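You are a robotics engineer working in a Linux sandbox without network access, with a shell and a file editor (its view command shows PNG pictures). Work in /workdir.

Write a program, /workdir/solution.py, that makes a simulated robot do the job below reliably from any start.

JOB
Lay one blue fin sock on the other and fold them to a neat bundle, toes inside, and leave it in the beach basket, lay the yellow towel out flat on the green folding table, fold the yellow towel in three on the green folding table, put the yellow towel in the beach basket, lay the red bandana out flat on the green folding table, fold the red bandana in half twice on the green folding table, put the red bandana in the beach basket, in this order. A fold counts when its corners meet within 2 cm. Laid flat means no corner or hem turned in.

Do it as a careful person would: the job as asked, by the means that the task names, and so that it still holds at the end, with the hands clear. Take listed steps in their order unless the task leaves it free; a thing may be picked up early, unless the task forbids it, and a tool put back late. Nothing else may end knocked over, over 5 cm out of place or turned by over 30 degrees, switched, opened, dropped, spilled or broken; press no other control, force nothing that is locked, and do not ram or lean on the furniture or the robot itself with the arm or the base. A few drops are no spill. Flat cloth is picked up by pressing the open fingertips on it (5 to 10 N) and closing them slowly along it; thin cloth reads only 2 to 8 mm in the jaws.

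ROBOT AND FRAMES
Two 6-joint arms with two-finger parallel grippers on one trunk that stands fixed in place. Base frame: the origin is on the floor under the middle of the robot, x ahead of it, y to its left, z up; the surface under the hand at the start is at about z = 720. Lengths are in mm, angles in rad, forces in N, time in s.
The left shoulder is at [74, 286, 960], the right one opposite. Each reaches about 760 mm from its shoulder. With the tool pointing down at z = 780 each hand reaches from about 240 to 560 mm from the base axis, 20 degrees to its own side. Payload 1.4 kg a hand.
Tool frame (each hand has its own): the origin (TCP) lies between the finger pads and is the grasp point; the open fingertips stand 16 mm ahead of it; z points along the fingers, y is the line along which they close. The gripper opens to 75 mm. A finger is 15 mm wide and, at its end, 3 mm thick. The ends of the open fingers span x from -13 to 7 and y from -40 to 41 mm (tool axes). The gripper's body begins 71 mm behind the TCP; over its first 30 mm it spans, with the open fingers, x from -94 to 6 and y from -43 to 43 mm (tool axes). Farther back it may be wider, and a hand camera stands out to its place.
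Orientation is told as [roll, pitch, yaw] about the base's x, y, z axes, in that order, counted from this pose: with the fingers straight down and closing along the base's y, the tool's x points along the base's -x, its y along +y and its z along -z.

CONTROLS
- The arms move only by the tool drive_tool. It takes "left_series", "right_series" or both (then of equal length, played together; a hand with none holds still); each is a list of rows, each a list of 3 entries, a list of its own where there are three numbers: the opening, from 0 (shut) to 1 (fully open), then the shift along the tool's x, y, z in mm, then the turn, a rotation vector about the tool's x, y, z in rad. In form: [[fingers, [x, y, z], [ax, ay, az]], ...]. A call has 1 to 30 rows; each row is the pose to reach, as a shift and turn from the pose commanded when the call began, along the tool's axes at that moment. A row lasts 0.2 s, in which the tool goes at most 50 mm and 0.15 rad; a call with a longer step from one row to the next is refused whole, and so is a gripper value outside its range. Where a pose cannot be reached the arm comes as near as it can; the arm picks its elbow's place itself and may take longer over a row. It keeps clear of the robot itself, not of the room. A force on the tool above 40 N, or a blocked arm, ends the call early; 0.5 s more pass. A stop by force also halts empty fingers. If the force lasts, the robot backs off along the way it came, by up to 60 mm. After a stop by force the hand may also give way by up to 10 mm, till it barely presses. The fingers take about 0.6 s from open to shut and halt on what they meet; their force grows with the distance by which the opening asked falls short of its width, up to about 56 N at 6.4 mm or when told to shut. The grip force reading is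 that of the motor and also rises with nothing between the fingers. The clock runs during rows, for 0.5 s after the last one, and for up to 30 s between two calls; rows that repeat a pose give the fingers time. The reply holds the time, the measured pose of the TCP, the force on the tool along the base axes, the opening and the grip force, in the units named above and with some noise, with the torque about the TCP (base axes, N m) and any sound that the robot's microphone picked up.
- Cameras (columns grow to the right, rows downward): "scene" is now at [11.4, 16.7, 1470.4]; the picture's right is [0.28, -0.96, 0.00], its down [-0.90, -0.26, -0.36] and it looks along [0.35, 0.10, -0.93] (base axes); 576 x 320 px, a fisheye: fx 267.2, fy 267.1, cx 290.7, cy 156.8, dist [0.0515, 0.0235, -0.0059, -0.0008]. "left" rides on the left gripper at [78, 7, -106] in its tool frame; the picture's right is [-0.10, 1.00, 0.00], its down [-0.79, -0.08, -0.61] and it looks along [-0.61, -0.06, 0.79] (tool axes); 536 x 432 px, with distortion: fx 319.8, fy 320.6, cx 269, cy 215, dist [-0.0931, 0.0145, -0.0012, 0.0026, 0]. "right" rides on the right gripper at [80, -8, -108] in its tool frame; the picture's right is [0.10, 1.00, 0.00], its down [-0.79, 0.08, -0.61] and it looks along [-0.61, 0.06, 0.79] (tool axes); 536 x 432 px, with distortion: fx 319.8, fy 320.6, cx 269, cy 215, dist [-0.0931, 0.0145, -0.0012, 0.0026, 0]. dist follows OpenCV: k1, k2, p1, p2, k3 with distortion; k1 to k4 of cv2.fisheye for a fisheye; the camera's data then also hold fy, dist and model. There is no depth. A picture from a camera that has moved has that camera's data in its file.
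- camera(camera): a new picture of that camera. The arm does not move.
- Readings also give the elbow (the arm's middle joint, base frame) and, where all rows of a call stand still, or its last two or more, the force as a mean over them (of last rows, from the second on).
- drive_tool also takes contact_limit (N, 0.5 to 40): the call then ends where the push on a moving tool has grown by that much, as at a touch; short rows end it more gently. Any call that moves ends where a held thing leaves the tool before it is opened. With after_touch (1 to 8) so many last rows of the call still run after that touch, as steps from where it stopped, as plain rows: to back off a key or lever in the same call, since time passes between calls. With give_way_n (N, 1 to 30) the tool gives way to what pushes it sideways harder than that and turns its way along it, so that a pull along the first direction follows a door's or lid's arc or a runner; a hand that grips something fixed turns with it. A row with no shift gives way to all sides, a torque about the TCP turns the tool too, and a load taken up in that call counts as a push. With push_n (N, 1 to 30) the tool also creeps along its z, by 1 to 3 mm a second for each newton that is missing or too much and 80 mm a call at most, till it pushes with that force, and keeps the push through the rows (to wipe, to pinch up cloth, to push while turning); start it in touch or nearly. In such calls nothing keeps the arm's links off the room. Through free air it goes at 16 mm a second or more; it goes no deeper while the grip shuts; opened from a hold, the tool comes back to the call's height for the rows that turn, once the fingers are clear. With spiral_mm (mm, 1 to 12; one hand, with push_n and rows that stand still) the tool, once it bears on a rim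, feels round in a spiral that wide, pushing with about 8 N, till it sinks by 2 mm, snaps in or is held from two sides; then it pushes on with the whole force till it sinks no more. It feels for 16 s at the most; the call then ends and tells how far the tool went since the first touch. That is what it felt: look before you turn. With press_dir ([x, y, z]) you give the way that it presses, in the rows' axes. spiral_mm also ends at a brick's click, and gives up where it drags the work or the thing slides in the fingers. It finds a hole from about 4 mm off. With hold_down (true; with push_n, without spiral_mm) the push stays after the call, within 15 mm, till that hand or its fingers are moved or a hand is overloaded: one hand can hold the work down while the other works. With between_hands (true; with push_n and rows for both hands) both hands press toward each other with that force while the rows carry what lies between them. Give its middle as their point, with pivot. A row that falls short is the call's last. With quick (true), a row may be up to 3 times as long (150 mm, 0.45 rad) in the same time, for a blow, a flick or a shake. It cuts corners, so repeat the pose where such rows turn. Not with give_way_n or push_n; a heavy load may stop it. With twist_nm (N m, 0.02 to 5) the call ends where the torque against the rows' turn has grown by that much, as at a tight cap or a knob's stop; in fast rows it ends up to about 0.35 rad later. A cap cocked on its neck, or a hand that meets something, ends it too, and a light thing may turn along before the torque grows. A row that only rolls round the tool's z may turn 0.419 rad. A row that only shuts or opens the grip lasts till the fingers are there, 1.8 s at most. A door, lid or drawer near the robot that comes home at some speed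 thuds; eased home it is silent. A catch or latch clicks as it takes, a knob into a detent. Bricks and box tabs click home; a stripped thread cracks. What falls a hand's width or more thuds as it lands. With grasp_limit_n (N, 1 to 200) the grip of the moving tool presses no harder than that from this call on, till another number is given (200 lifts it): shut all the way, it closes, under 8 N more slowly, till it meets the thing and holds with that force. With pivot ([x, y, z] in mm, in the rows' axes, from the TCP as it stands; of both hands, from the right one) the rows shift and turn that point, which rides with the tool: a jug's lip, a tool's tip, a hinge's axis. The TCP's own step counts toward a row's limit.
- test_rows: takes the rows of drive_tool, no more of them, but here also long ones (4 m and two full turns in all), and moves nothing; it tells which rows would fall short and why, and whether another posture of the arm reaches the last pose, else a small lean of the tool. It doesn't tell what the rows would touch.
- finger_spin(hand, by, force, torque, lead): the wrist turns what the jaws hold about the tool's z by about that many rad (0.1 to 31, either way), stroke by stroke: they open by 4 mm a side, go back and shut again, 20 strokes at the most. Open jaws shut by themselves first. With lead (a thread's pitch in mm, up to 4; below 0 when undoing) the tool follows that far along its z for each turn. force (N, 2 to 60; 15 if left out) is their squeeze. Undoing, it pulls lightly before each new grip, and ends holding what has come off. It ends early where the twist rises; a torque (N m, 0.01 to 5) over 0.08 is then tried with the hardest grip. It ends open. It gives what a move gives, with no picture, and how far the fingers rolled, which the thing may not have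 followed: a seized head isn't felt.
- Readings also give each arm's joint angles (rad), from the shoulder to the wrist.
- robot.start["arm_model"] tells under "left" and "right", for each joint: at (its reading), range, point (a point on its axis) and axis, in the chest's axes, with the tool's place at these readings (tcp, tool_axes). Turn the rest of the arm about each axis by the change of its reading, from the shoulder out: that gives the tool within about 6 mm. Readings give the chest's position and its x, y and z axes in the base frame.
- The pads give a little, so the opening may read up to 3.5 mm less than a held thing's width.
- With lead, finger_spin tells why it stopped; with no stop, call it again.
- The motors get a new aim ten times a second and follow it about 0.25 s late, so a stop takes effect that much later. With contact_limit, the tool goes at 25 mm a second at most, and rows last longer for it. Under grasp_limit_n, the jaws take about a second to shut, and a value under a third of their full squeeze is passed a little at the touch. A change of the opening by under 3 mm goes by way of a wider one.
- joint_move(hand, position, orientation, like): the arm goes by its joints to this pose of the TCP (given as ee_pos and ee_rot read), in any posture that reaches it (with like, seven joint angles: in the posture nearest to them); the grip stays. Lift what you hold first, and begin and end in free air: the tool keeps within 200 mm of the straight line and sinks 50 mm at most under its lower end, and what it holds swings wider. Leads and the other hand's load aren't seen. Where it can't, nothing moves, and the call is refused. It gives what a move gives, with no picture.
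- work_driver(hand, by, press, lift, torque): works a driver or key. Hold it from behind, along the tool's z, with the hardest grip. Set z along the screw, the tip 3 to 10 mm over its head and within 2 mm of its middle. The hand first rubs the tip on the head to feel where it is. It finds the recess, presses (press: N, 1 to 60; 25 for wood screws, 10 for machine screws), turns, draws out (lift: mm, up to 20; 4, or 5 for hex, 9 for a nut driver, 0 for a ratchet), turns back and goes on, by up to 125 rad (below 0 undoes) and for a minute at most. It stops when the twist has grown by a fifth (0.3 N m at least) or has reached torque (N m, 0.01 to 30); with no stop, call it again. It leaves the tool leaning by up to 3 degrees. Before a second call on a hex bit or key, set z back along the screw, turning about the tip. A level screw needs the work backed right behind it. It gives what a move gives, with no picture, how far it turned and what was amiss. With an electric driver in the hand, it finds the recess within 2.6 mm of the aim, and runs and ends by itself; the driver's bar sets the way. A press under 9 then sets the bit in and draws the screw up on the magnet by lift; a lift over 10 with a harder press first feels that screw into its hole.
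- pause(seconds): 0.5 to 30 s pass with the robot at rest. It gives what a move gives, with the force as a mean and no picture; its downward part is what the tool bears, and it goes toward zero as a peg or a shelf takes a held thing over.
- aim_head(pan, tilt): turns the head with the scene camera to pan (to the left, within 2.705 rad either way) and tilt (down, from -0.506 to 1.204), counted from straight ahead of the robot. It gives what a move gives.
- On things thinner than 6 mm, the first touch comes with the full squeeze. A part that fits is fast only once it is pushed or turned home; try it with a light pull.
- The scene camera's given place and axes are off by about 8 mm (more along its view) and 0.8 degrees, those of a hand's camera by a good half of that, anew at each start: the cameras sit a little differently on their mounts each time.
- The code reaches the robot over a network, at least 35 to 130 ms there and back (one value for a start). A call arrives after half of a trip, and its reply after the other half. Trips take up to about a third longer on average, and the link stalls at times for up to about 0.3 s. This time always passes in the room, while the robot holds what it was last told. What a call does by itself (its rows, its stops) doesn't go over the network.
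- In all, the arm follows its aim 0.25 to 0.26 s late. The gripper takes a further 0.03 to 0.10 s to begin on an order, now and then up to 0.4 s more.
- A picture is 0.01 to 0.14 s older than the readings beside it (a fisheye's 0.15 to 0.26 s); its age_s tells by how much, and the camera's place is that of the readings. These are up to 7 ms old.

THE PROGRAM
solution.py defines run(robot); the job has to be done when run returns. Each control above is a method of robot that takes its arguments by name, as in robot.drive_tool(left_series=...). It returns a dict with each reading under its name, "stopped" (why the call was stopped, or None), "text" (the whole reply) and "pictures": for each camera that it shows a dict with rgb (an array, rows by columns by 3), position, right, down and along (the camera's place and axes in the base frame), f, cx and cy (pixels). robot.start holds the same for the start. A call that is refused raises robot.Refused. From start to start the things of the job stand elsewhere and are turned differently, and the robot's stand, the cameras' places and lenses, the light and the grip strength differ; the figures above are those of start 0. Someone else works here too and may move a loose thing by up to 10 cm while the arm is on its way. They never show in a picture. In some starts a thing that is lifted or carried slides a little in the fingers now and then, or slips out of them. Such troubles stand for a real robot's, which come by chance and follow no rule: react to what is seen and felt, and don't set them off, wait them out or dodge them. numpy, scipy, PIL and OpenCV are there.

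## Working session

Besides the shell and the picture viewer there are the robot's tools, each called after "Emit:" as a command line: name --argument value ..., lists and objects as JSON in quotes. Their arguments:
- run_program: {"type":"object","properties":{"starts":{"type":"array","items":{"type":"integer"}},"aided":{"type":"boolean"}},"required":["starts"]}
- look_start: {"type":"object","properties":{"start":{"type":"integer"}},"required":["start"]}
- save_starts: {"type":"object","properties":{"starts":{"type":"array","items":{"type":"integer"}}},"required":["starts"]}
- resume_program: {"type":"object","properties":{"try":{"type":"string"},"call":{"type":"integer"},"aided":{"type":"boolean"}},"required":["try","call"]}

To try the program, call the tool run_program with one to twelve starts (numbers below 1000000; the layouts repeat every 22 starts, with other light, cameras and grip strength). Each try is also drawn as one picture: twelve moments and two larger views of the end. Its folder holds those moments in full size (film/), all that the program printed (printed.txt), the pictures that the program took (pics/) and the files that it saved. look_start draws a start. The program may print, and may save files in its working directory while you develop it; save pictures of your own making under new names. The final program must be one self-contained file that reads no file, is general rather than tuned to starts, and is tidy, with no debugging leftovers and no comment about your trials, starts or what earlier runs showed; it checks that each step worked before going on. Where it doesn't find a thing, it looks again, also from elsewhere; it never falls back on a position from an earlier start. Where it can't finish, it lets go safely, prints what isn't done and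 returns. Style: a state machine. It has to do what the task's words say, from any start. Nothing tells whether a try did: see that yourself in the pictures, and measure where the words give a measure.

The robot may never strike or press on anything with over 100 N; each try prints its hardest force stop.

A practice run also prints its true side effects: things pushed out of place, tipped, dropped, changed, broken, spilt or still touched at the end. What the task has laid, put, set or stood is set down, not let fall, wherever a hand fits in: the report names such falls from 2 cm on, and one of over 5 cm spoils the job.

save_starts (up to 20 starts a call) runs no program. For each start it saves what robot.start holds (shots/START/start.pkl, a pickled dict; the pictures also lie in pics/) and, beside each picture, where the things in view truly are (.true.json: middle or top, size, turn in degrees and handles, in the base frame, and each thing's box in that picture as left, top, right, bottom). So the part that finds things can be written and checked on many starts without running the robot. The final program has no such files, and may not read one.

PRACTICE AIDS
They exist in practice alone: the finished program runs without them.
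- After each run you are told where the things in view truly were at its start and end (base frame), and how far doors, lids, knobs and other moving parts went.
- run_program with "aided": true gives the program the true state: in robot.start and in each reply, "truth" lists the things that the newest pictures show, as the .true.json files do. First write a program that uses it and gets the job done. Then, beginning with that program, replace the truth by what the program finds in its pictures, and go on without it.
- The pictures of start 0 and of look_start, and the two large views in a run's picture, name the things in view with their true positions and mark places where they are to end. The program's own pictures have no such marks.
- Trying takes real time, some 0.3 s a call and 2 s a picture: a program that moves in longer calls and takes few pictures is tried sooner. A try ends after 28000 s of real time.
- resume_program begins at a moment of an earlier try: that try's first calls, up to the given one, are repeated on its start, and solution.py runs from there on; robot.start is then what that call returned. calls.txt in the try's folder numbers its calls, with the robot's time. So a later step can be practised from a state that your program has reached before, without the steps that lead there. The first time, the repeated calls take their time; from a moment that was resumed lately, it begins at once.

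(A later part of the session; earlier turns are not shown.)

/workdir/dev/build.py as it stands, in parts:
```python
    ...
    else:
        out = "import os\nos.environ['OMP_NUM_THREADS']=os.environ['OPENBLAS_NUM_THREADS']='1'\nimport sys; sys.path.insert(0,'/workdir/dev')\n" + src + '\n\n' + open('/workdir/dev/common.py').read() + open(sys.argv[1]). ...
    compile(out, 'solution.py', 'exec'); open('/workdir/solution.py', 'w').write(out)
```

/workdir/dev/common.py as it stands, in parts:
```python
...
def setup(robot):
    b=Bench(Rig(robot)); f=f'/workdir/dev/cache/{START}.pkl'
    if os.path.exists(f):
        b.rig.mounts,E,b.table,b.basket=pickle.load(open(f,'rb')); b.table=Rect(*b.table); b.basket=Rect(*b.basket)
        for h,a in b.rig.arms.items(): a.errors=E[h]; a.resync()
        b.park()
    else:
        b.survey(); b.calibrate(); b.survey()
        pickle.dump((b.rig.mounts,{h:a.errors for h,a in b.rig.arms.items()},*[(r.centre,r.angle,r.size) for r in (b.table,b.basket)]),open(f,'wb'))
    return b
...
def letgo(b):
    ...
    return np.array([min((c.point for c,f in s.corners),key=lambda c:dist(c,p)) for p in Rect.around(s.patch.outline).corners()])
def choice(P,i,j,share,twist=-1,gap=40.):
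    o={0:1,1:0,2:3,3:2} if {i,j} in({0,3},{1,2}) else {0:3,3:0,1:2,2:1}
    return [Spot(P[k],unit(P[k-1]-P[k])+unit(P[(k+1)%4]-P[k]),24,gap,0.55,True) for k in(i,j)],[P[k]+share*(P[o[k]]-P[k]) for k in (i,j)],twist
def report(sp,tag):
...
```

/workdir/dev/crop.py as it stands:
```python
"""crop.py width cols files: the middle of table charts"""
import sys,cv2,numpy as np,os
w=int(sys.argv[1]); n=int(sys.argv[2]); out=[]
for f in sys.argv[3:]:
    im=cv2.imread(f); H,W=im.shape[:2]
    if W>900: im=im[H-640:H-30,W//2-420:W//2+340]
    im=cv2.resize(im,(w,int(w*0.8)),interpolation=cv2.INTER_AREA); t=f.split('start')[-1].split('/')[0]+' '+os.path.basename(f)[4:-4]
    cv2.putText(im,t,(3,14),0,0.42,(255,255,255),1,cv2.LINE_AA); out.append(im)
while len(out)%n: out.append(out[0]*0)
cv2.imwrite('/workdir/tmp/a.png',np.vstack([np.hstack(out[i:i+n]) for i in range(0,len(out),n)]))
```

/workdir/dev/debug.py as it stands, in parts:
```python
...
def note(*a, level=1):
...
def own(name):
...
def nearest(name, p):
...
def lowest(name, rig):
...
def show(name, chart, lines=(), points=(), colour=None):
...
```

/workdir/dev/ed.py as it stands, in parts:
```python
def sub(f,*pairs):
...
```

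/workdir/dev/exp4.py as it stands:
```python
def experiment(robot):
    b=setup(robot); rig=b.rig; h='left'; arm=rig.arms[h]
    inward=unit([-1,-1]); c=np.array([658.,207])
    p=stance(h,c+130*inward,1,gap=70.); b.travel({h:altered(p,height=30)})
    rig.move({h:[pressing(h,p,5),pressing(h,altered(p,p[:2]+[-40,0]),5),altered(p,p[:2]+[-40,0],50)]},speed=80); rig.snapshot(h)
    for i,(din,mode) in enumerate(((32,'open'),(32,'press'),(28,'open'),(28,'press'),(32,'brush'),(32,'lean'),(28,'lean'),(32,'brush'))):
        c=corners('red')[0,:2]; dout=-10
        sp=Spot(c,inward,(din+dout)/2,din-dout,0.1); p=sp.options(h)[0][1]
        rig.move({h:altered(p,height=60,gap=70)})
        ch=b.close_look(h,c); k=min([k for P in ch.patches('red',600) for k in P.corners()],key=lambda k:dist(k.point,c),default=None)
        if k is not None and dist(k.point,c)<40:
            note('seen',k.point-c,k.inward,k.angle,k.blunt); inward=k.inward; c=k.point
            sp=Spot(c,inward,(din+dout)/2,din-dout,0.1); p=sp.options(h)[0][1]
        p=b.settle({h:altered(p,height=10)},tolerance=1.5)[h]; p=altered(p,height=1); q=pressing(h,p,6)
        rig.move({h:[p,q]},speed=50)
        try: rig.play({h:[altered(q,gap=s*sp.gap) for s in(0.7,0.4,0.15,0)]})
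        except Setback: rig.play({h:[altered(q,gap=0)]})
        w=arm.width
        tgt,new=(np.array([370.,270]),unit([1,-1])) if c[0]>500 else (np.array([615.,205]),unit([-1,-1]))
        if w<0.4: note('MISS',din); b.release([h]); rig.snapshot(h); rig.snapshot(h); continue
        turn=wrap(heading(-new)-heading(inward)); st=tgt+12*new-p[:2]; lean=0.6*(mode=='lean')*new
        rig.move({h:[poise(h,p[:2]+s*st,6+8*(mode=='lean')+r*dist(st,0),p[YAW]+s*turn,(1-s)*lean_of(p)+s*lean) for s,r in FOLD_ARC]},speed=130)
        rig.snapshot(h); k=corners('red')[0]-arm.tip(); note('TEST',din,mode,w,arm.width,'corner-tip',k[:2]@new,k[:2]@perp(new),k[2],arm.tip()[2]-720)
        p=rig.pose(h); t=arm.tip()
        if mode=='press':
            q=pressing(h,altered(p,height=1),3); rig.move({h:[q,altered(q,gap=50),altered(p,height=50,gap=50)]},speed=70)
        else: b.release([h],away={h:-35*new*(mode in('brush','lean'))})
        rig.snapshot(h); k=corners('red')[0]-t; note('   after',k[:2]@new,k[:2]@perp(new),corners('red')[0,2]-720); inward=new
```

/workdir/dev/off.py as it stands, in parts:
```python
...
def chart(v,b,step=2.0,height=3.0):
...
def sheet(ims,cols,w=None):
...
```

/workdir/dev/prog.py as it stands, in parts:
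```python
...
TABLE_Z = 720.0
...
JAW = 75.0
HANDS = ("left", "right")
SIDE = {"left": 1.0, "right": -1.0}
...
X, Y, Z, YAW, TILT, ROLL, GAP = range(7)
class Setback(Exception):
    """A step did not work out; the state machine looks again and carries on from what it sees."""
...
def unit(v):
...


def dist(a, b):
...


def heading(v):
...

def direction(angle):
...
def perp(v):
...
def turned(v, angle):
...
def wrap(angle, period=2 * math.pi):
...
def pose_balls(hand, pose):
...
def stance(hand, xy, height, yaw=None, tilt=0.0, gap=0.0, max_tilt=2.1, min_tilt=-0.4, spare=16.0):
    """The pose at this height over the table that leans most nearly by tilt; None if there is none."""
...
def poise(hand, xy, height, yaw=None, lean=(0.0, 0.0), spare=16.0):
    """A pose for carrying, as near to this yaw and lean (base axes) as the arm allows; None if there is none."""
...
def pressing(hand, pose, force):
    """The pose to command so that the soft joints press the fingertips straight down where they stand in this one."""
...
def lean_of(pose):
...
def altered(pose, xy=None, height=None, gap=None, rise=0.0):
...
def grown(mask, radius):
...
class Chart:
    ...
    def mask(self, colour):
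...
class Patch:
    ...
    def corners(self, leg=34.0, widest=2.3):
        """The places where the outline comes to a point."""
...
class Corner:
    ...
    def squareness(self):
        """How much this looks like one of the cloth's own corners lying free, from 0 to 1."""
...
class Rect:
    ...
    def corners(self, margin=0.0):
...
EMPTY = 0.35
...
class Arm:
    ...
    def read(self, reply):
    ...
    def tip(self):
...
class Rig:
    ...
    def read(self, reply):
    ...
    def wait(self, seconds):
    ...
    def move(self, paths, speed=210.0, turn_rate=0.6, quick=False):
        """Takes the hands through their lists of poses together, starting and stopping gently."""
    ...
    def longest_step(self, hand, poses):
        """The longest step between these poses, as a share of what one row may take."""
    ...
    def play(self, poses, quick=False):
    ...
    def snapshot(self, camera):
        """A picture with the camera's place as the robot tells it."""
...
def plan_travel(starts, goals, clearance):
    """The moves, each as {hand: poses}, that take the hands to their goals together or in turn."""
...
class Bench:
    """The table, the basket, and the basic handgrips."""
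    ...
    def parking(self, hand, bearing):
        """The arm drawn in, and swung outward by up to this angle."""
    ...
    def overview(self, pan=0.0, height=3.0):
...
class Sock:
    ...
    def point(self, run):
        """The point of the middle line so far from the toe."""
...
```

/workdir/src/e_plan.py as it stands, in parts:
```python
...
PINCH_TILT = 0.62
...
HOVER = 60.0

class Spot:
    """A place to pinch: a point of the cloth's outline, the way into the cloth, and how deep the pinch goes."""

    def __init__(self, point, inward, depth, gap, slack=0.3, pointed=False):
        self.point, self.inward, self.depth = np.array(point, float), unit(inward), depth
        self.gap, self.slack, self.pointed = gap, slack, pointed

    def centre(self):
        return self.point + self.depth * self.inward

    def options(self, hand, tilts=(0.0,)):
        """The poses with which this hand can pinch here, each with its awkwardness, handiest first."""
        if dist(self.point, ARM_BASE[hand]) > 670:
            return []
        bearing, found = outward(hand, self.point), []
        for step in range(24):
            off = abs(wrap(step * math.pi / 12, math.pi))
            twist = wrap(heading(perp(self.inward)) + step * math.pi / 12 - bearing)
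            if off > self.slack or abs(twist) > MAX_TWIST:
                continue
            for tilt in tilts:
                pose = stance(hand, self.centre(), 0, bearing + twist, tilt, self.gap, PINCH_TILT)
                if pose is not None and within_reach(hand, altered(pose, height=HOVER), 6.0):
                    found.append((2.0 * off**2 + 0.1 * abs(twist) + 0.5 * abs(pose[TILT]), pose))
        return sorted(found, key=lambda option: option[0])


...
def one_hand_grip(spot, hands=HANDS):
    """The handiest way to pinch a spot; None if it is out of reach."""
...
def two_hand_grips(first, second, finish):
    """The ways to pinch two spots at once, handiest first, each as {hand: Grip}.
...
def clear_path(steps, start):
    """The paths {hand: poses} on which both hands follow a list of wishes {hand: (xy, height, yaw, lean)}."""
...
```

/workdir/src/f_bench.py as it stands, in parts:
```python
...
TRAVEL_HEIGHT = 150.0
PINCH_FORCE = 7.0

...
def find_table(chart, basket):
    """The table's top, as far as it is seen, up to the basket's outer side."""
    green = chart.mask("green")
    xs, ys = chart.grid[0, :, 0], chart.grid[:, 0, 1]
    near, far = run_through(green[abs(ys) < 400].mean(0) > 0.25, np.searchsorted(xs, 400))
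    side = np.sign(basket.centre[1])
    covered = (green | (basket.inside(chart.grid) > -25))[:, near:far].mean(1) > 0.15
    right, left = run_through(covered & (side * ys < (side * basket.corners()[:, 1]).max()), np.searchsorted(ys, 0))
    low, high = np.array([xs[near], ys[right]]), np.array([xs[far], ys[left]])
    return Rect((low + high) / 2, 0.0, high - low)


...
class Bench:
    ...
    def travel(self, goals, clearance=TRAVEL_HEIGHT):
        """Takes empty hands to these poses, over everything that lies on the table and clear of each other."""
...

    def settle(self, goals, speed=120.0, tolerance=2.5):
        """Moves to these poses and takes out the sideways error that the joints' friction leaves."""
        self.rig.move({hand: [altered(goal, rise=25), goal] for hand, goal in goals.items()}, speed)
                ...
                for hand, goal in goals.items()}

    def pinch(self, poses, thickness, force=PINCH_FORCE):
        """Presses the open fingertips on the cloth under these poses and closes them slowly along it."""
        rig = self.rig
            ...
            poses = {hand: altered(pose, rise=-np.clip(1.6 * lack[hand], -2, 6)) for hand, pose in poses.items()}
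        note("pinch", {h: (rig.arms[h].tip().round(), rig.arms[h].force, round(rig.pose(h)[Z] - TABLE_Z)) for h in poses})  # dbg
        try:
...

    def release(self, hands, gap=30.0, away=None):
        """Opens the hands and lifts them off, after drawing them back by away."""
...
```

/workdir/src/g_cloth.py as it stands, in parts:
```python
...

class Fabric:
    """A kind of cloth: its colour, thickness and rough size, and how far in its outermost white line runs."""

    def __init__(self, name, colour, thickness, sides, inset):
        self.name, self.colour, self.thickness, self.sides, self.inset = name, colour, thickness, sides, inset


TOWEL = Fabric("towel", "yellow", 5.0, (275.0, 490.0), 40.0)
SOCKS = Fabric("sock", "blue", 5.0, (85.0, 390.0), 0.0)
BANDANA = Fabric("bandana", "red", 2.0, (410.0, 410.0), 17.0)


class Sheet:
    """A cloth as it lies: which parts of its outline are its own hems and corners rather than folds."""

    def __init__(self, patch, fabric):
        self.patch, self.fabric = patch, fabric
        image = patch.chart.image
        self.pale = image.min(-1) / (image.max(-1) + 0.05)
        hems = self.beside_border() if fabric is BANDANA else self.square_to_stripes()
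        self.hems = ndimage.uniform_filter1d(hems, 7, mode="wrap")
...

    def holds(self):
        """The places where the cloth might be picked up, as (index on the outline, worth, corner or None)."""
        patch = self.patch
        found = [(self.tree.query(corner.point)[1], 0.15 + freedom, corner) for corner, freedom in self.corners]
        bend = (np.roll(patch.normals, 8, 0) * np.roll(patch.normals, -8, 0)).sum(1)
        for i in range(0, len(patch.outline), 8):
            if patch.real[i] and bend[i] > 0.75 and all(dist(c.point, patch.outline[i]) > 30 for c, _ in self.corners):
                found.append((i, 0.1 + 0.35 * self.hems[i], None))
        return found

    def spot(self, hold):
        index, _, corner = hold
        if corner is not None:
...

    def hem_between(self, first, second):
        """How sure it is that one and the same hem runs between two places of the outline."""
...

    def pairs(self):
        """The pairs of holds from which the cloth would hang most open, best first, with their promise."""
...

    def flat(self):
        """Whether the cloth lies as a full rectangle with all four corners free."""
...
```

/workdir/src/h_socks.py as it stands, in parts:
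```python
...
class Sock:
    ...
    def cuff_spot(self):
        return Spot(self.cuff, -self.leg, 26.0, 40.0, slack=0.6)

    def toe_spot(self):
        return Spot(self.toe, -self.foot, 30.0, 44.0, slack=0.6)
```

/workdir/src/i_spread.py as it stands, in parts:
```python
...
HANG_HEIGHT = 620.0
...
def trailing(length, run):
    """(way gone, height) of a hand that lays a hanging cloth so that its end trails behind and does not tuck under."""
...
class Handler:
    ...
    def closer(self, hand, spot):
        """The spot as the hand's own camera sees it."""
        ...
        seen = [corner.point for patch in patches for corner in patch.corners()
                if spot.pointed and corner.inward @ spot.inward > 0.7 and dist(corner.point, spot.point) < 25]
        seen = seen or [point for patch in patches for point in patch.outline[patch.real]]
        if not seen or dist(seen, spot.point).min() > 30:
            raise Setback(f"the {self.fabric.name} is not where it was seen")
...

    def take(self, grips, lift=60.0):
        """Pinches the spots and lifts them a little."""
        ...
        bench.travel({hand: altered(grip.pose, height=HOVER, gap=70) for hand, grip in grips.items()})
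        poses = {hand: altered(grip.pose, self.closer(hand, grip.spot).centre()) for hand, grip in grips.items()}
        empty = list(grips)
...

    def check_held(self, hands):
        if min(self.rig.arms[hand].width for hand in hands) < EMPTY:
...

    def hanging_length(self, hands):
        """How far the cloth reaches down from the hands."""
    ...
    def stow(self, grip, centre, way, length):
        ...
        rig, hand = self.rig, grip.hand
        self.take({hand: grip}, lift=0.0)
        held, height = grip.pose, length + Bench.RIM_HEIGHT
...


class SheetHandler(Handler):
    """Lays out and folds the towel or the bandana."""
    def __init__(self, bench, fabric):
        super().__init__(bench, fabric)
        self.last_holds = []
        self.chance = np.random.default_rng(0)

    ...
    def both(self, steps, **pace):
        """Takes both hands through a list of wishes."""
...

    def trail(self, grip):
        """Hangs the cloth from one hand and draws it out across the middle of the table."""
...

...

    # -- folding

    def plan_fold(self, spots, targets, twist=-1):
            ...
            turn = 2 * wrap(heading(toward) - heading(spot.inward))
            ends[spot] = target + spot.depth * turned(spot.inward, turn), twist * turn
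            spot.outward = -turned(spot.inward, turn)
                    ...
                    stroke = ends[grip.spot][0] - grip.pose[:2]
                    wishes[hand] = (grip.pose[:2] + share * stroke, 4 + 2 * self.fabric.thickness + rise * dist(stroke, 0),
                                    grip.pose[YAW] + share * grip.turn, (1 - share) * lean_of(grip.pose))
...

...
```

```bash
cd /workdir && cat > tmp/e.py <<'E'
import sys,re; sys.path.insert(0,'/workdir/dev')
from ed import sub
def cut(f,a,b,new):
    s=open(f).read(); i=s.index(a); j=s.index(b,i) if b else len(s); open(f,'w').write(s[:i]+new+s[j:])
sub('src/f_bench.py','PINCH_FORCE = 7.0','PINCH_FORCE = 6.0',
'''    green = chart.mask("green")
    xs, ys''','''    green = chart.mask("green")
    cloths = grown(chart.mask("blue") | chart.mask("yellow") | chart.mask("red"), 3)
    share = green.astype(float) / np.maximum((chart.seen & ~cloths | green)[abs(chart.grid[:, 0, 1]) < 400].sum(0), 60)
    xs, ys''','green[abs(ys) < 400].mean(0) > 0.25','share[abs(ys) < 400].sum(0) > 0.3','tolerance=2.5','tolerance=1.5')
cut('src/f_bench.py','    def pinch(self','        note("pinch"','''    def press(self, poses, thickness, force):
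        """Sets the fingertips on the cloth under these poses and presses on it."""
        poses = self.settle({hand: altered(pose, height=thickness + 10) for hand, pose in poses.items()})
        poses = {hand: altered(pose, height=thickness / 2) for hand, pose in poses.items()}
        self.rig.move({hand: [pose, pressing(hand, pose, force)] for hand, pose in poses.items()}, speed=55)

    def pinch(self, poses, thickness):
        """Presses the open fingertips on the cloth under these poses and closes them slowly along it."""
        rig = self.rig
        self.press(poses, thickness, PINCH_FORCE)
''')
sub('src/f_bench.py','for h in poses})  # dbg','for h in poses}, level=2)  # dbg')
cut('src/e_plan.py','class Spot:','    def options','''class Spot:
    """A place to pinch: one finger comes down so deep inside the cloth's outline, the other just outside it."""

    CLEARANCE = 12.0

    def __init__(self, point, inward, depth, slack=0.55, pointed=False):
        self.point, self.inward, self.depth = np.array(point, float), unit(inward), depth
        self.slack, self.pointed = slack, pointed

    def pose(self, like, deeper=0.0):
        """The pinch's pose for a hand that is turned like this one."""
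        closing = perp(direction(like[YAW]))
        closing *= np.sign(closing @ self.inward)
        gap = min(JAW, self.depth + deeper + self.CLEARANCE)
        return altered(like, self.point + (self.depth + deeper) * self.inward - gap / 2 * closing, gap=gap)

''')
sub('src/e_plan.py','''            for tilt in tilts:
                pose = stance(hand, self.centre(), 0, bearing + twist, tilt, self.gap, PINCH_TILT)''','''            upright = self.pose([0, 0, TABLE_Z, bearing + twist, 0, 0, 0])
            for tilt in tilts:
                pose = stance(hand, upright[:2], 0, upright[YAW], tilt, upright[GAP], PINCH_TILT)''','2.0 * off**2','1.0 * off**2')
sub('src/h_socks.py','26.0, 40.0, slack','40.0, slack','30.0, 44.0, slack','44.0, slack')
cut('src/g_cloth.py','class Fabric:','class Sheet:','''class Fabric:
    """A kind of cloth: its colour, thickness and rough size, and how deep a pinch must go at a corner."""

    def __init__(self, name, colour, thickness, sides, bite):
        self.name, self.colour, self.thickness, self.sides, self.bite = name, colour, thickness, sides, bite


TOWEL = Fabric("towel", "yellow", 5.0, (277.0, 490.0), 38.0)
SOCKS = Fabric("sock", "blue", 5.0, (85.0, 390.0), 40.0)
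BANDANA = Fabric("bandana", "red", 2.0, (405.0, 405.0), 33.0)


class Hold:
    """A place on a cloth's outline to pick it up by, and how much it is worth: most at a corner of its own."""

    def __init__(self, index, spot, worth):
        self.index, self.spot, self.point, self.worth = index, spot, spot.point, worth


''')
cut('src/g_cloth.py','    def holds(self)','    def hem_between','''    def holds(self):
        patch, bite = self.patch, self.fabric.bite
        found = [Hold(self.tree.query(corner.point)[1], Spot(corner.point, corner.inward, bite, pointed=True), 0.2 + freedom)
                 for corner, freedom in self.corners]
        bend = (np.roll(patch.normals, 8, 0) * np.roll(patch.normals, -8, 0)).sum(1)
        for i in range(0, len(patch.outline), 8):
            if patch.real[i] and bend[i] > 0.75 and all(dist(c.point, patch.outline[i]) > 30 for c, _ in self.corners):
                inward = -patch.normals.take(range(i - 5, i + 6), 0, mode="wrap").mean(0)
                found.append(Hold(i, Spot(patch.outline[i], inward, bite - 3), 0.1 + 0.35 * self.hems[i]))
        return found

''')
cut('src/g_cloth.py','    def pairs(self)','    def flat','''    def openness(self):
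        return self.patch.area / math.prod(self.fabric.sides)

    def promise(self, a, b):
        """How open the cloth is likely to hang from these two holds."""
        span, short, long = dist(a.point, b.point), *self.fabric.sides
        if span < 170:
            return 0.0
        reach = np.clip((span / short - 0.35) / 0.55, 0, 1) * min(span / long, 1.0)**0.7
        diagonal = span > 1.07 * long
        return a.worth * b.worth * reach * (0.5 if diagonal else 0.7 + 2.5 * self.hem_between(a.index, b.index))

''')
f='src/i_spread.py'
cut(f,'        poses = {hand: altered(grip.pose, self.closer','    def check_held','''        spots = {hand: self.closer(hand, grip.spot) for hand, grip in grips.items()}
        empty, poses = list(grips), {}
        for deeper in (0.0, 8.0, 18.0):
            poses.update({hand: spots[hand].pose(grips[hand].pose, deeper) for hand in empty})
            bench.pinch({hand: poses[hand] for hand in empty}, self.fabric.thickness)
            w0 = {h: rig.arms[h].width for h in empty}  # dbg
            try:
                rig.move({hand: altered(poses[hand], height=12, gap=0) for hand in empty}, speed=110)
            except Setback:
                pass
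            note("PINCH", self.fabric.name, deeper, [(grips[h].spot.pointed, round(wrap(heading(perp(grips[h].spot.inward)) - poses[h][YAW], math.pi), 2), round(poses[h][TILT], 2), w0[h], rig.arms[h].width, nearest(self.fabric.colour, rig.arms[h].tip())) for h in empty])  # dbg
            empty = [hand for hand in empty if rig.arms[hand].width < EMPTY]
            if not empty:
                return
            rig.move({hand: altered(poses[hand], height=HOVER, gap=70) for hand in empty})
            spots.update({hand: self.closer(hand, spots[hand]) for hand in empty})
        raise Setback(f"the pinch missed the {self.fabric.name}")

''')
sub(f,'def take(self, grips, lift=60.0):','def take(self, grips):',', lift=0.0)',')','dist(corner.point, spot.point) < 25','dist(corner.point, spot.point) < 30','.min() > 30:','.min() > 35:')
sub('src/j_socks.py',', lift=0.0)',')','.centre()','.point')
cut(f,'        self.last_holds = []','        self.chance','''        self.released, self.known, self.shunned = [], [], []
        self.variant = dict(fling=550, splay=0.0, low=8.0, brush=0.0, slack=3.0)  # dbg
''')
cut(f,'    def trail(self, grip)','    # -- folding','''    def trail(self, grip, worth):
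        """Hangs the cloth from one hand and draws it out across the table, so that a corner comes last."""
        rig, hand, middle = self.rig, grip.hand, self.bench.middle
        self.take({hand: grip})
        held = rig.pose(hand)
        rig.move({hand: [altered(held, height=HOVER), poise(hand, [max(held[X], 300), held[Y]], 260, held[YAW]),
                         poise(hand, (480, middle), HANG_HEIGHT)]})
        length = min(self.hanging_length([hand]), math.hypot(*self.fabric.sides) - 15)
        start, end = np.array([500, middle - 210 * SIDE[hand]]), np.array([330, middle + 250 * SIDE[hand]])
        note("length", length, lowest(self.fabric.colour, rig), level=2)  # dbg
        path = [poise(hand, start + along * unit(end - start), height)
                for along, height in trailing(length, dist(start, end))]
        rig.move({hand: path[:4]}, speed=380, turn_rate=1.6, quick=True)
        rig.move({hand: path[4:]}, speed=170)
        self.bench.release([hand])
        self.released, self.known = [end], [(end, worth), (end + length * unit(start - end), 0.7)]

    def laying_finish(self, left, right):
        """Where two hands hold the cloth up abreast, and by how much they turn for that."""
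        swing = wrap(math.pi / 2 - heading(left.point - right.point))
        if abs(swing) > 1.8:
            return []
        return [(self.aloft() + [0, SIDE[hand] * dist(left.point, right.point) / 2],
                 swing + wrap(-heading(spot.inward) - swing, math.pi)) for hand, spot in zip(HANDS, (left, right))]

    def aloft(self):
        return np.array([450.0, self.bench.middle])

    def abreast(self, grips, x, height, span):
        """The wishes of two hands that hold the cloth up square to the robot."""
        return {hand: (np.array([x, self.bench.middle + SIDE[hand] * span / 2]), height,
                       grip.pose[YAW] + grip.turn
                       - SIDE[hand] * self.variant["splay"] * (height < 40)  # dbg
                       , np.zeros(2)) for hand, grip in grips.items()}

    def plan_hoist(self, grips):
        left, right = (grips[hand].pose[:2] for hand in HANDS)
        centre, span, swing = (left + right) / 2, dist(left, right), wrap(math.pi / 2 - heading(left - right))
        steps = [{hand: (centre + share * (self.aloft() - centre) + turned(grip.pose[:2] - centre, share * swing) * (1 - 20 / span),
                         height, grip.pose[YAW] + share * grip.turn, (1 - share) * lean_of(grip.pose))
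                  for hand, grip in grips.items()}
                 for share, height in ((0.0, HOVER), (0.12, 150), (0.3, 270), (0.55, 370), (0.8, 460), (1.0, 530))]
        return clear_path(steps, {hand: grip.pose for hand, grip in grips.items()})

    def tauten(self, grips):
        """Draws the hands apart till the cloth holds them back, and tells how far apart they then are."""
        rig = self.rig
        span = dist(*(rig.pose(hand)[:2] for hand in HANDS))
        for asked in np.arange(span + 20, 1.15 * math.hypot(*self.fabric.sides), 18):
            self.both([self.abreast(grips, self.aloft()[0], 530, asked)])
            self.check_held(HANDS)
            span = dist(*(arm.tip() for arm in rig.arms.values()))
            if asked - span > 13:
                break
        return span

    def spread(self, grips, hoist):
        """Hangs the cloth taut between both hands, swings it out and draws it onto the table."""
        rig, bench = self.rig, self.bench
        self.take(grips)
        rig.move(hoist, turn_rate=0.7)
        span = self.tauten(grips)
        length = self.hanging_length(HANDS)
        note("taut", span, [(rig.arms[h].width, nearest(self.fabric.colour, rig.arms[h].tip())) for h in HANDS], "length", length, lowest(self.fabric.colour, rig), self.variant)  # dbg
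        for held, hanging in (self.fabric.sides, self.fabric.sides[::-1]):
            if abs(span - held + 20) < 35 and abs(length - hanging) < 100:
                length = hanging - 10
        V = self.variant  # dbg
        end = np.clip(620 - length, bench.near + 32, 310)
        high, loose = min(length + 35, 540), span - 14
        if not V["fling"]:  # dbg
            run = min(length + 130, 710 - end)  # dbg
            steps = [self.abreast(grips, end + run - along, height, loose) for along, height in trailing(length, run)]  # dbg
            self.both(steps[:1]); self.both(steps[1:4], speed=200)  # dbg
        else:  # dbg
            self.both([self.abreast(grips, 390, high, loose)])
            self.both([self.abreast(grips, x, height, loose) for x, height in
                       ((520, high), (660, high), (580, 0.75 * high), (490, 0.45 * high), (end + 150, 0.15 * high))],
                      speed=V["fling"], turn_rate=2.0, quick=True)
        self.both([self.abreast(grips, end + 45, 20, span - V["slack"]), self.abreast(grips, end, V["low"], span - V["slack"])], speed=140)
        note("laid", [rig.pose(h)[[0, 1, 3, 4, 5]] for h in HANDS], [round(g.pose[YAW] + g.turn, 2) for g in grips.values()], level=2)  # dbg
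        self.released = [rig.pose(hand)[:2] for hand in HANDS]
        rig.snapshot("left")  # dbg
        bench.release(HANDS, away={hand: V["brush"] * unit([-1, SIDE[hand]]) for hand in HANDS})
        rig.snapshot("left")  # dbg

    def rated_holds(self, sheet):
        """The sheet's holds, their worth amended by what the last handling showed."""
        holds = sheet.holds()
        points = [hold for hold in holds if hold.spot.pointed]
        for place, worth in self.known:
            hold = min(points, key=lambda hold: dist(hold.point, place), default=None)
            if hold and dist(hold.point, place) < 90:
                hold.worth = max(hold.worth, 0.6 * worth)
        for hold in holds:
            hold.worth *= 0.4**sum(dist(hold.point, place) < 45 for place in self.shunned)
        return holds

    def improve(self, sheet):
        """Picks the cloth up by its most promising holds and lays it out anew."""
        holds, pairs = self.rated_holds(sheet), []
        for pair in itertools.combinations(holds, 2):
            again = all(any(dist(hold.point, place) < 55 for place in self.released) for hold in pair)
            pairs.append((sheet.promise(*pair) * self.chance.uniform(0.85, 1.15) * (0.25 if again else 1.0), pair))
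        least = 0.04 if self.released else 0.3
        for promise, pair in sorted(pairs, key=lambda pair: -pair[0])[:60]:
            if promise < least:
                break
            for grips in itertools.islice(two_hand_grips(pair[0].spot, pair[1].spot, self.laying_finish), 2):
                try:
                    hoist = self.plan_hoist(grips)
                except Setback:
                    continue
                note("pair", promise, max(p[0] for p in pairs), [round(h.worth, 2) for h in pair], [np.r_[g.pose[:2].round(), g.pose[3:5], g.turn] for g in grips.values()])  # dbg
                self.shunned += [hold.point for hold in pair]
                self.spread(grips, hoist)
                worths = {hold.spot: hold.worth for hold in pair}
                self.known = [(place, worths[grips[hand].spot]) for hand, place in zip(HANDS, self.released)]
                self.shunned = []
                return
        for hold in sorted(holds, key=lambda hold: -hold.worth):
            grip = one_hand_grip(hold.spot)
            if grip:
                note("single", hold.worth, grip.hand, grip.pose[[0, 1, 3, 4]])  # dbg
                self.shunned.append(hold.point)
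                self.trail(grip, hold.worth)
                self.shunned = []
                return
        raise Setback(f"the {self.fabric.name} lies out of reach")

    def slide(self, points, yaws, centre, goal, turn):
        """Presses the fingertips on these points and slides the cloth so that its centre comes to the goal, turned."""
        poses = {hand: stance(hand, xy, 0, yaws[hand], gap=JAW) for hand, xy in points.items()}
        steps = [{hand: (centre + share * (goal - centre) + turned(xy - centre, share * turn), 2.0,
                         yaws[hand] + share * turn, np.zeros(2)) for hand, xy in points.items()}
                 for share in np.linspace(0, 1, 9)]
        paths = clear_path(steps, poses)
        self.bench.travel({hand: altered(pose, height=HOVER) for hand, pose in poses.items()})
        self.bench.press(poses, self.fabric.thickness, 3.0)
        self.rig.move({hand: [pressing(hand, altered(pose, gap=JAW), 3.0) for pose in path] for hand, path in paths.items()}, speed=70)
        self.rig.move({hand: [altered(path[-1], gap=JAW), altered(path[-1], height=HOVER, gap=JAW)] for hand, path in paths.items()}, speed=110)

''')
sub(f,'target + spot.depth * turned(spot.inward, turn)','target + 2.0 * turned(spot.inward, turn)','4 + 2 * self.fabric.thickness','6 + 2 * self.fabric.thickness')
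sub('dev/common.py','def choice(P,i,j,share,twist=-1,gap=40.):','def choice(P,i,j,share,twist=-0.5,bite=33.):',',24,gap,0.55,True)',',bite,0.55,True)')
open('dev/ed.py','a').write('''
def cut(f,a,b,new):
    s=open(f).read(); i=s.index(a); j=s.index(b,i) if b else len(s); open(f,'w').write(s[:i]+new+s[j:])
''')
E
python3 tmp/e.py; cat > dev/exp6.py <<'E'
def experiment(robot):
    b=setup(robot); rig=b.rig; sp=SheetHandler(b,BANDANA); sp.released=[np.array([250,190]),np.array([250,-170])]
    for it in range(3):
        try:
            s=report(sp,'LOOK'); sp.improve(s)
        except Setback as e:
            note('SETBACK',e); letgo(b)
    s=report(sp,'LOOK'); c=s.patch.centre
    sp.slide({h:c+[0,SIDE[h]*150] for h in HANDS},{'left':-1.57,'right':1.57},c,c,-0.5); report(sp,'SLID')
E
python3 dev/build.py dev/exp6.py
```

```text
(no output)
```

Emit:
resume_program --try "012_start6" --call 176 --aided true

```text
start 6: the program ran to its end; ended at 405 s after 50 calls; force stops 0; side effects: none; picture: runs/018_start6/film.png
truly, at the start (base frame, mm): beach basket top [477.0, -447.0, 724.0], turned -92.0 degrees; blue fin sock middle [380.0, 26.0, 723.0], its own corners (two of the hem, then the upper outer ends) [[229.0, 134.0, 726.0], [343.0, -50.0, 722.0], [566.0, -33.0, 723.0], [556.0, 42.0, 726.0]], the middle of its top edge [359.0, 47.0, 722.0], 100% lying open; blue fin sock middle [375.0, -151.0, 723.0], its own corners (two of the hem, then the upper outer ends) [[254.0, -9.0, 726.0], [320.0, -215.0, 722.0], [541.0, -253.0, 723.0], [549.0, -178.0, 726.0]], the middle of its top edge [359.0, -125.0, 722.0], 100% lying open; yellow towel middle [391.0, 384.0, 742.0], its own corners [[342.0, 403.0, 723.0], [410.0, 524.0,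 723.0], [455.0, 465.0, 731.0], [322.0, 236.0, 734.0]], 25% lying open; green folding table top [500.0, -40.0, 720.0], turned -90.0 degrees; red bandana middle [680.0, 348.0, 756.0], its own corners [[709.0, 350.0, 721.0], [583.0, 249.0, 729.0], [731.0, 330.0, 728.0], [754.0, 475.0, 721.0]], 13% lying open
truly, at the end (base frame, mm): beach basket top [475.0, -449.0, 724.0], turned -91.0 degrees; blue fin sock middle [406.0, -454.0, 736.0], its own corners (two of the hem, then the upper outer ends) [[425.0, -461.0, 725.0], [336.0, -462.0, 725.0], [426.0, -488.0, 726.0], [434.0, -503.0, 729.0]], the middle of its top edge [402.0, -455.0, 745.0], 35% lying open; blue fin sock middle [412.0, -452.0, 756.0], its own corners (two of the hem, then the upper outer ends) [[423.0, -447.0, 748.0], [344.0, -434.0, 771.0], [430.0, -493.0, 744.0], [458.0, -447.0, 730.0]], the middle of its top edge [411.0, -442.0, 764.0], 39% lying open; yellow towel middle [298.0, 487.0, 747.0], its own corners [[265.0, 568.0, 723.0], [297.0, 561.0, 669.0], [313.0, 572.0, 781.0], [235.0, 393.0, 723.0]], 19% lying open; green folding table top [500.0, -40.0, 720.0], turned -90.0 degrees; red bandana middle [424.0, -4.0, 724.0], its own corners [[469.0, -239.0, 721.0], [658.0, 97.0, 734.0], [364.0, 230.0, 741.0], [286.0, -140.0, 747.0]], 73% lying open; beach basket middle [475.0, -449.0, 740.0], turned -91.0 degrees
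```

```bash
cd /workdir && R=$(ls -d runs/* | tail -1); dev/lg $R/log.txt; python3 dev/crop.py 380 5 $R/dbg/*bandana.jpg
```

```text
[2 330s] anchor left True [0.39 0.27 -0.03]
[3 331s] anchor right True [0.05 -0 -0.82]
[6 333s] LOOK open 0.86 flat False [0.33 0.61 0.3 0.48] [377 385 280 347] [418 398] 0.91
[6 333s] pair 1.20 1.20 [0.81 0.5] [[650  206  -0.8  0.6  2.37] [274  178  1.49 0.3  0.08]]
[8 338s] TEXT [left hand out of reach approached as far as the arm can: row 9 row 9: the arm would meet the other arm; short by 11.0 mm and 0.017 rad the left upper arm leant on something up to 4 N]
[8 338s] SETBACK a move fell short: out of reach
[11 345s] anchor left True [0.06 0.13 -3.28]
[13 346s] LOOK open 0.86 flat False [0.35 0.62 0.3 0.48] [377 385 280 347] [418 398] 0.91
[13 346s] pair 1.10 1.10 [0.55 0.68] [[278  -142  -0.83 0.4  -0.74] [624  -176  0.24 0.5  -1.81]]
[21 359s] PINCH bandana 0.00 [True 0.0 0.4 3.1 3.1 #2:35 True 0.0 0.5 2.5 2.5 #3:30]
[25 365s] taut 332.22 [3.2 #2:33 2.1 #3:31] length 352.00 352 {fling: 550 splay: 0.0 low: 8.0 brush: 0.0 slack: 3.0}
[35 378s] LOOK open 0.74 flat False [0.19 0.36 0.17 0.16] [259 387 314 383] [344 413] 0.91
[35 378s] pair 0.28 0.39 [0.39 0.36] [[283  -189  -0.85 0.4  -0.72] [595  -193  0.89 0.4  -2.46]]
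[37 384s] TEXT [right hand out of reach approached as far as the arm can: row 7 row 7: the arm would meet the other arm; short by 13.0 mm and 0.017 rad]
[37 384s] SETBACK a move fell short: out of reach
[40 391s] anchor right True [0.9 -0.43 -1.83]
[42 392s] LOOK open 0.74 flat False [0.16 0.36 0.18 0.14 0.16] [259 387 314 383] [344 414] 0.91
[50 405s] SLID open 0.73 flat False [0.2 0.1 0.51 0.16] [210 386 323 378] [365 415] 0.84
[50 405s] real 146.84
```

View /workdir/tmp/a.png

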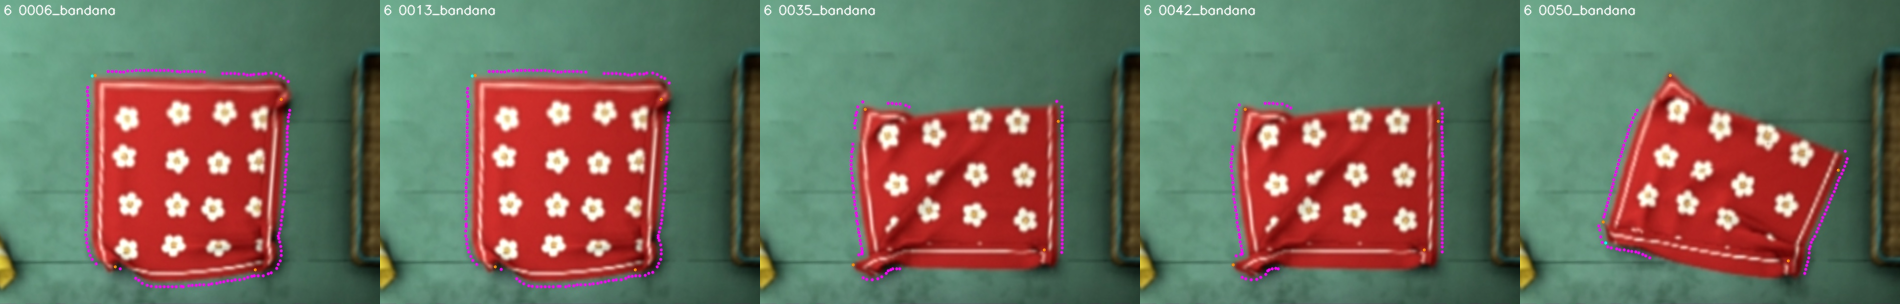

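```bash
cd /workdir && R=runs/018_start6; W=200 dev/lg $R/full.txt | sed -n 5,16p;  W=200 dev/lg $R/full.txt | grep -E "^\[(2[2-9]|3[0-8]) " ; cat > tmp/t7.py <<'E'
import sys; sys.path.insert(0,'/workdir/dev')
from prog import *
b=Bench(None); S={h:b.parking(h,0.55) for h in HANDS}
for G in ({'left':np.array([650,206,780,-0.8,0.6,0,70]),'right':np.array([274,178,780,1.49,0.3,0,70])},{'left':np.array([283,-189,780,-0.85,0.4,0,70]),'right':np.array([595,-193,780,0.89,0.4,0,70])}):
    cur=dict(S)
    for P in plan_travel(S,G,150):
        n=len(list(P.values())[0]); out=[]
        for i in range(n):
            for h in P: cur[h]=P[h][i]
            A,B=(pose_balls(h,cur[h]) for h in HANDS); D=dist(A[:,None,:3],B[None,:,:3])-A[:,None,3]-B[None,:,3]
            out.append((round(D.min()),)+tuple(map(int,np.unravel_index(D.argmin(),D.shape))))
        print(list(P),out)
E
python3 tmp/t7.py; ls runs/*/coll.pkl; cat $R/calls.txt | tail -52 | cut -c1-150 | sed -n 24,32p
```

```text
[6 333s] LOOK open 0.86 flat False [0.33 0.61 0.3 0.48] [377 385 280 347] [418 398] 0.91
[6 333s] pair 1.20 1.20 [0.81 0.5] [[650  206  -0.8  0.6  2.37] [274  178  1.49 0.3  0.08]]
[7 336s] r [274.03 177.81 780 1.49 0.3 -0 70 ] off [1 3 2] F [0.8 0.9 -0.3] w 70.00
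[8 338s] TEXT [left hand out of reach approached as far as the arm can: row 9 row 9: the arm would meet the other arm; short by 11.0 mm and 0.017 rad the left upper arm leant on something up to 4 N]
[8 338s] l [650.27 205.57 780 -0.8 0.6 0 70 ] off [-1 -0 14] F [-3 0.1 -0.3] w 68.90
[8 338s] SETBACK a move fell short: out of reach
[9 341s] l [290.18 441.13 935 0.55 0 0 50 ] off [1 0 -6] F [0.3 -0.1 0.6] w 50.30
[10 344s] r [290.18 -441.13 935 -0.55 0 0 50 ] off [1 -4 0] F [1.4 -1 0.3] w 50.20
[11 345s] anchor left True [0.06 0.13 -3.28]
[13 346s] LOOK open 0.86 flat False [0.35 0.62 0.3 0.48] [377 385 280 347] [418 398] 0.91
[13 346s] pair 1.10 1.10 [0.55 0.68] [[278  -142  -0.83 0.4  -0.74] [624  -176  0.24 0.5  -1.81]]
[14 349s] l [278.33 -141.81 780 -0.83 0.4 -0 70 ] off [-1 -3 5] F [-1.3 -0.4 0.9] w 69.10
[22 363s] l [450 163.49 1250 -1.57 0.32 0.91 0 ] off [-1 -3 -3] F [0.7 -1 2.5] w 3.20
[22 363s] r [450 -163.49 1250 -1.51 -0.24 0.85 0 ] off [1 1 -4] F [-0.2 0.9 0.7] w 2.10
[23 364s] l [450 173.49 1250 -1.57 0.3 0.91 0 ] off [0 -9 -5] F [2.2 -2.6 3.8] w 3.20
[23 364s] r [450 -173.49 1250 -1.54 -0.24 0.85 0 ] off [0 6 -4] F [-0.3 1.3 -1.9] w 2.10
[25 365s] taut 332.22 [3.2 #2:33 2.1 #3:31] length 352.00 352 {fling: 550 splay: 0.0 low: 8.0 brush: 0.0 slack: 3.0}
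[26 367s] l [390 159.11 1107 -1.57 0.19 0.44 0 ] off [4 1 3] F [1.8 -0.9 1.4] w 3.20
[26 367s] r [390 -159.11 1107 -1.45 -0.11 0.38 0 ] off [1 1 1] F [-2.7 -1 -2.6] w 2.10
[27 369s] l [418 159.11 778.05 -1.57 0 0 0 ] off [7 0 0] F [2 -1.2 -0.2] w 3.00
[27 369s] r [418 -159.11 778.05 -1.48 -0 0 0 ] off [6 0 -2] F [1.1 -0.4 0 ] w 2.10
[28 371s] l [268 164.61 728 -1.57 0 0 0 ] off [10 -4 1] F [0.8 -0.6 1.2] w 3.00
[28 371s] r [268 -164.61 728 -1.27 -0 0 0 ] off [14 3 2] F [1.1 1.4 3.6] w 2.60
[28 371s] laid [[268  164.61 -1.57 0  0 ] [268  -164.61 -1.27 -0  0 ]] [-1.57 -1.57]
[30 373s] l [268 164.61 728 -1.57 0 0 33 ] off [4 1 -0] F [0 -0.4 0.2] w 33.00
[30 373s] r [268 -164.61 728 -1.27 -0 0 32.6 ] off [3 1 -0] F [0.6 -0.3 -0.2] w 32.60
[31 374s] l [268 164.61 771 -1.57 0 0 33 ] off [-1 2 -3] F [-0.5 -0.1 -0.7] w 33.00
[31 374s] r [268 -164.61 771 -1.27 -0 0 32.6 ] off [-2 -1 -2] F [-0.1 -1.1 -1 ] w 32.60
[33 377s] l [290.18 441.13 935 0.55 0 0 50 ] off [2 0 -1] F [-0.1 -0.8 1.2] w 50.30
[33 377s] r [290.18 -441.13 935 -0.55 0 0 50 ] off [2 0 -1] F [0 0.1 -0.5] w 50.20
[35 378s] LOOK open 0.74 flat False [0.19 0.36 0.17 0.16] [259 387 314 383] [344 413] 0.91
[35 378s] pair 0.28 0.39 [0.39 0.36] [[283  -189  -0.85 0.4  -0.72] [595  -193  0.89 0.4  -2.46]]
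[36 381s] l [283.14 -188.56 780 -0.85 0.4 -0 70 ] off [-0 -4 3] F [0.8 -1.5 -0.3] w 69.20
[37 384s] TEXT [right hand out of reach approached as far as the arm can: row 7 row 7: the arm would meet the other arm; short by 13.0 mm and 0.017 rad]
[37 384s] r [594.72 -192.74 780 0.89 0.4 -0 70 ] off [-1 -5 56] F [-0.7 0.4 0.7] w 70.10
[37 384s] SETBACK a move fell short: out of reach
[38 387s] r [290.18 -441.13 935 -0.55 0 0 50 ] off [2 -1 -3] F [1.4 -0.8 0.1] w 49.70
['right'] [(513, 22, 22), (510, 22, 22), (508, 22, 22), (505, 22, 22), (502, 22, 22), (497, 22, 21), (478, 18, 14), (433, 5, 2), (364, 5, 2), (294, 5, 2), (229, 5, 2), (171, 21, 2), (93, 21, 2), (105, 22, 2)]
['left'] [(105, 22, 2), (104, 22, 2), (103, 22, 2), (102, 22, 2), (101, 22, 2), (101, 22, 2), (99, 21, 2), (91, 18, 10), (79, 18, 10), (67, 18, 10), (54, 18, 10), (38, 17, 10), (29, 17, 10), (22, 17, 10)]
['left'] [(513, 22, 22), (510, 22, 22), (508, 22, 22), (505, 22, 22), (502, 22, 22), (498, 21, 22), (482, 14, 17), (443, 12, 17), (385, 3, 4), (311, 3, 4), (239, 3, 4), (173, 3, 4), (116, 5, 21), (128, 9, 21)]
['right'] [(128, 9, 21), (125, 9, 21), (122, 9, 21), (119, 9, 21), (113, 10, 19), (106, 10, 19), (98, 10, 19), (90, 10, 19), (79, 10, 18), (66, 10, 18), (52, 10, 18), (37, 10, 17), (29, 10, 17), (17, 10, 17)]
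runs/011_start10/coll.pkl
runs/011_start11/coll.pkl
198 363.3 s drive_tool
199 364.1 s drive_tool
200 365.2 s pause
201 365.2 s camera
202 367.1 s drive_tool
203 369.2 s drive_tool
204 371.2 s drive_tool
205 371.2 s camera
206 372.8 s drive_tool
```

View /workdir/runs/018_start6/film.png

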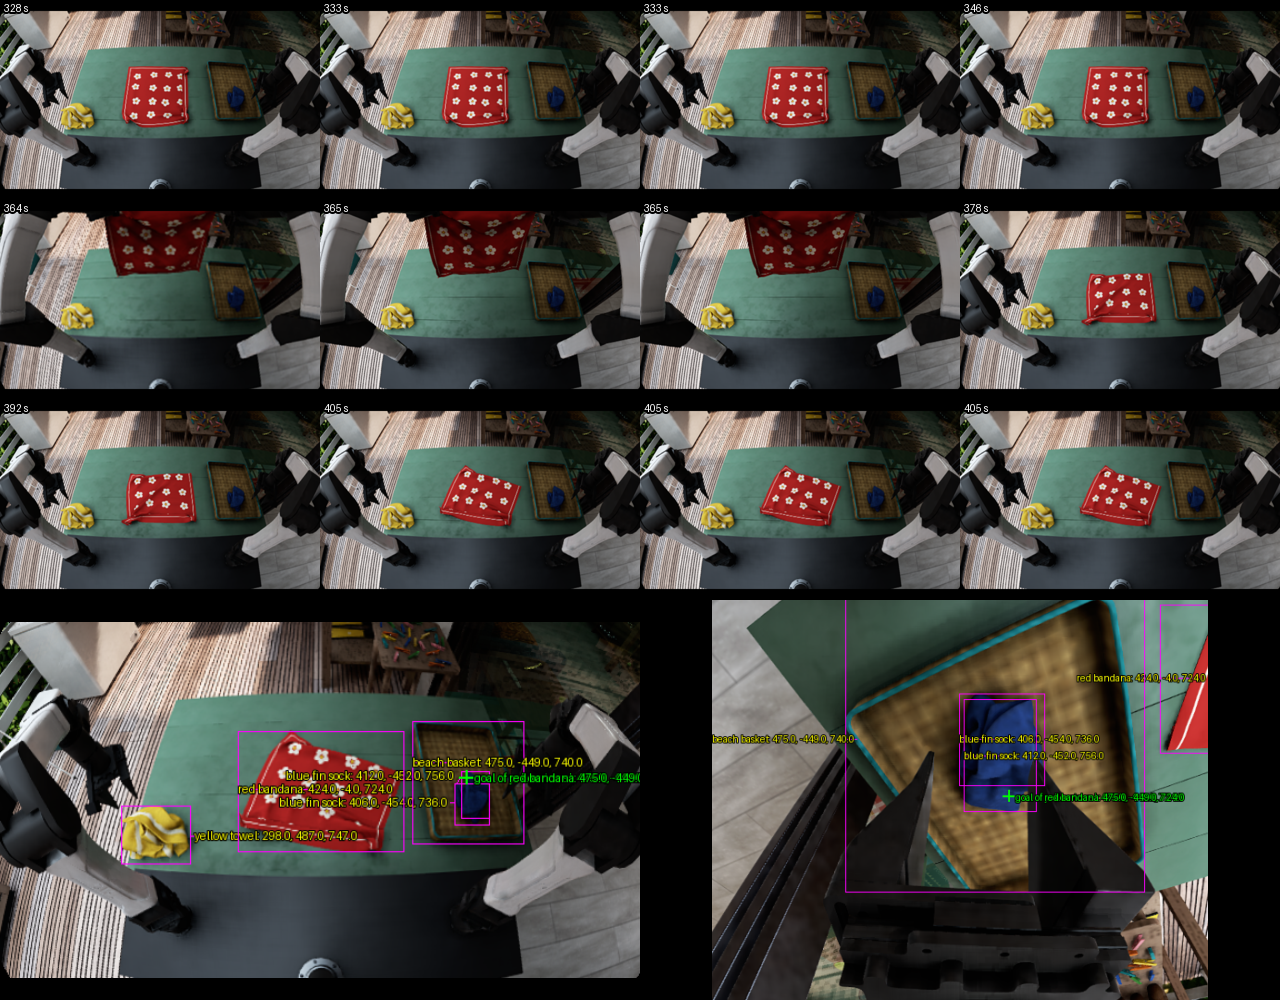

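```bash
cd /workdir && cat > dev/exp6.py <<'E'
def experiment(robot):
    b=setup(robot); rig=b.rig; sp=SheetHandler(b,BANDANA)
    s=report(sp,'LOOK'); H=[h for h in s.holds() if h.spot.pointed]
    note([(c.point.round(),round(c.angle,2),round(c.crook,1),round(c.blunt,1),round(c.squareness(),2),round(f,2)) for c,f in s.corners])
    A,B=[min(H,key=lambda h:dist(h.point,p)) for p in((660,210),(640,-180))]
    g=next(two_hand_grips(A.spot,B.spot,sp.laying_finish)); hoist=sp.plan_hoist(g); sp.take(g); rig.move(hoist); span=sp.tauten(g); L=sp.hanging_length(HANDS)
    C=corners('red'); ids=np.argsort(C[:,2])[:2]; ids=ids[np.argsort(-C[ids,1])]; note(span,L,C); L=1250-C[:,2].min(); sl=span-10
    def rows(R):
        P={h:[poise(h,*sp.abreast(g,x,z,sl)[h]) for x,z in R] for h in HANDS}
        note('step',[round(rig.longest_step(h,P[h]),2) for h in HANDS],level=2); rig.play(P,True)
    go=lambda x,z,**k: sp.both([sp.abreast(g,x,z,sl)],**k)
    go(380,L+40); rig.wait(1.5); rows([(440,L+40),(550,L+40),(640,L+40)])
    for i in range(10):
        r=robot.camera(camera='scene'); note('swing',r.get('time'),corners('red')[ids][:,[0,2]]-[0,720])
    F=lambda z:[(450,z),(570,z),(660,z)]
    tests=dict(
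      late=((380,L+40),F(L+40)+[(600,L+10),(510,L-100),(430,L-210),(370,L-300)]),
      high=((380,L+110),F(L+110)+[(600,L+20),(520,L-95),(440,L-210),(370,L-300)]),
      rise=((380,L+20),[(450,L+20),(570,L+30),(660,L+70),(610,L+20),(510,L-80),(420,L-190),(360,L-290)]),
      fast=((700,L+15),[(640,L+5),(520,L-60),(420,L-160),(350,L-280)]),
      slow=((700,L+15),[(700-25*i,L+15-7*i) for i in range(1,9)]+[(500-15*i,L-41-30*i) for i in range(1,9)]),
    )
    for k in list(tests)*2:
        st,R=tests[k]; sp.both([sp.abreast(g,420,300,sl),sp.abreast(g,480,L+40,sl),sp.abreast(g,*st,sl)],speed=400,quick=True,turn_rate=1.2); rig.wait(0.7)
        try: rows(R)
        except Setback as e: note(k,e); continue
        sp.both([sp.abreast(g,290,25,sl),sp.abreast(g,235,8,sl)],speed=200)
        c=b.overview(); show(k,c,[],[],'red'); note(k,corners('red')[ids])
E
python3 dev/build.py dev/exp6.py
```

```text
(no output)
```

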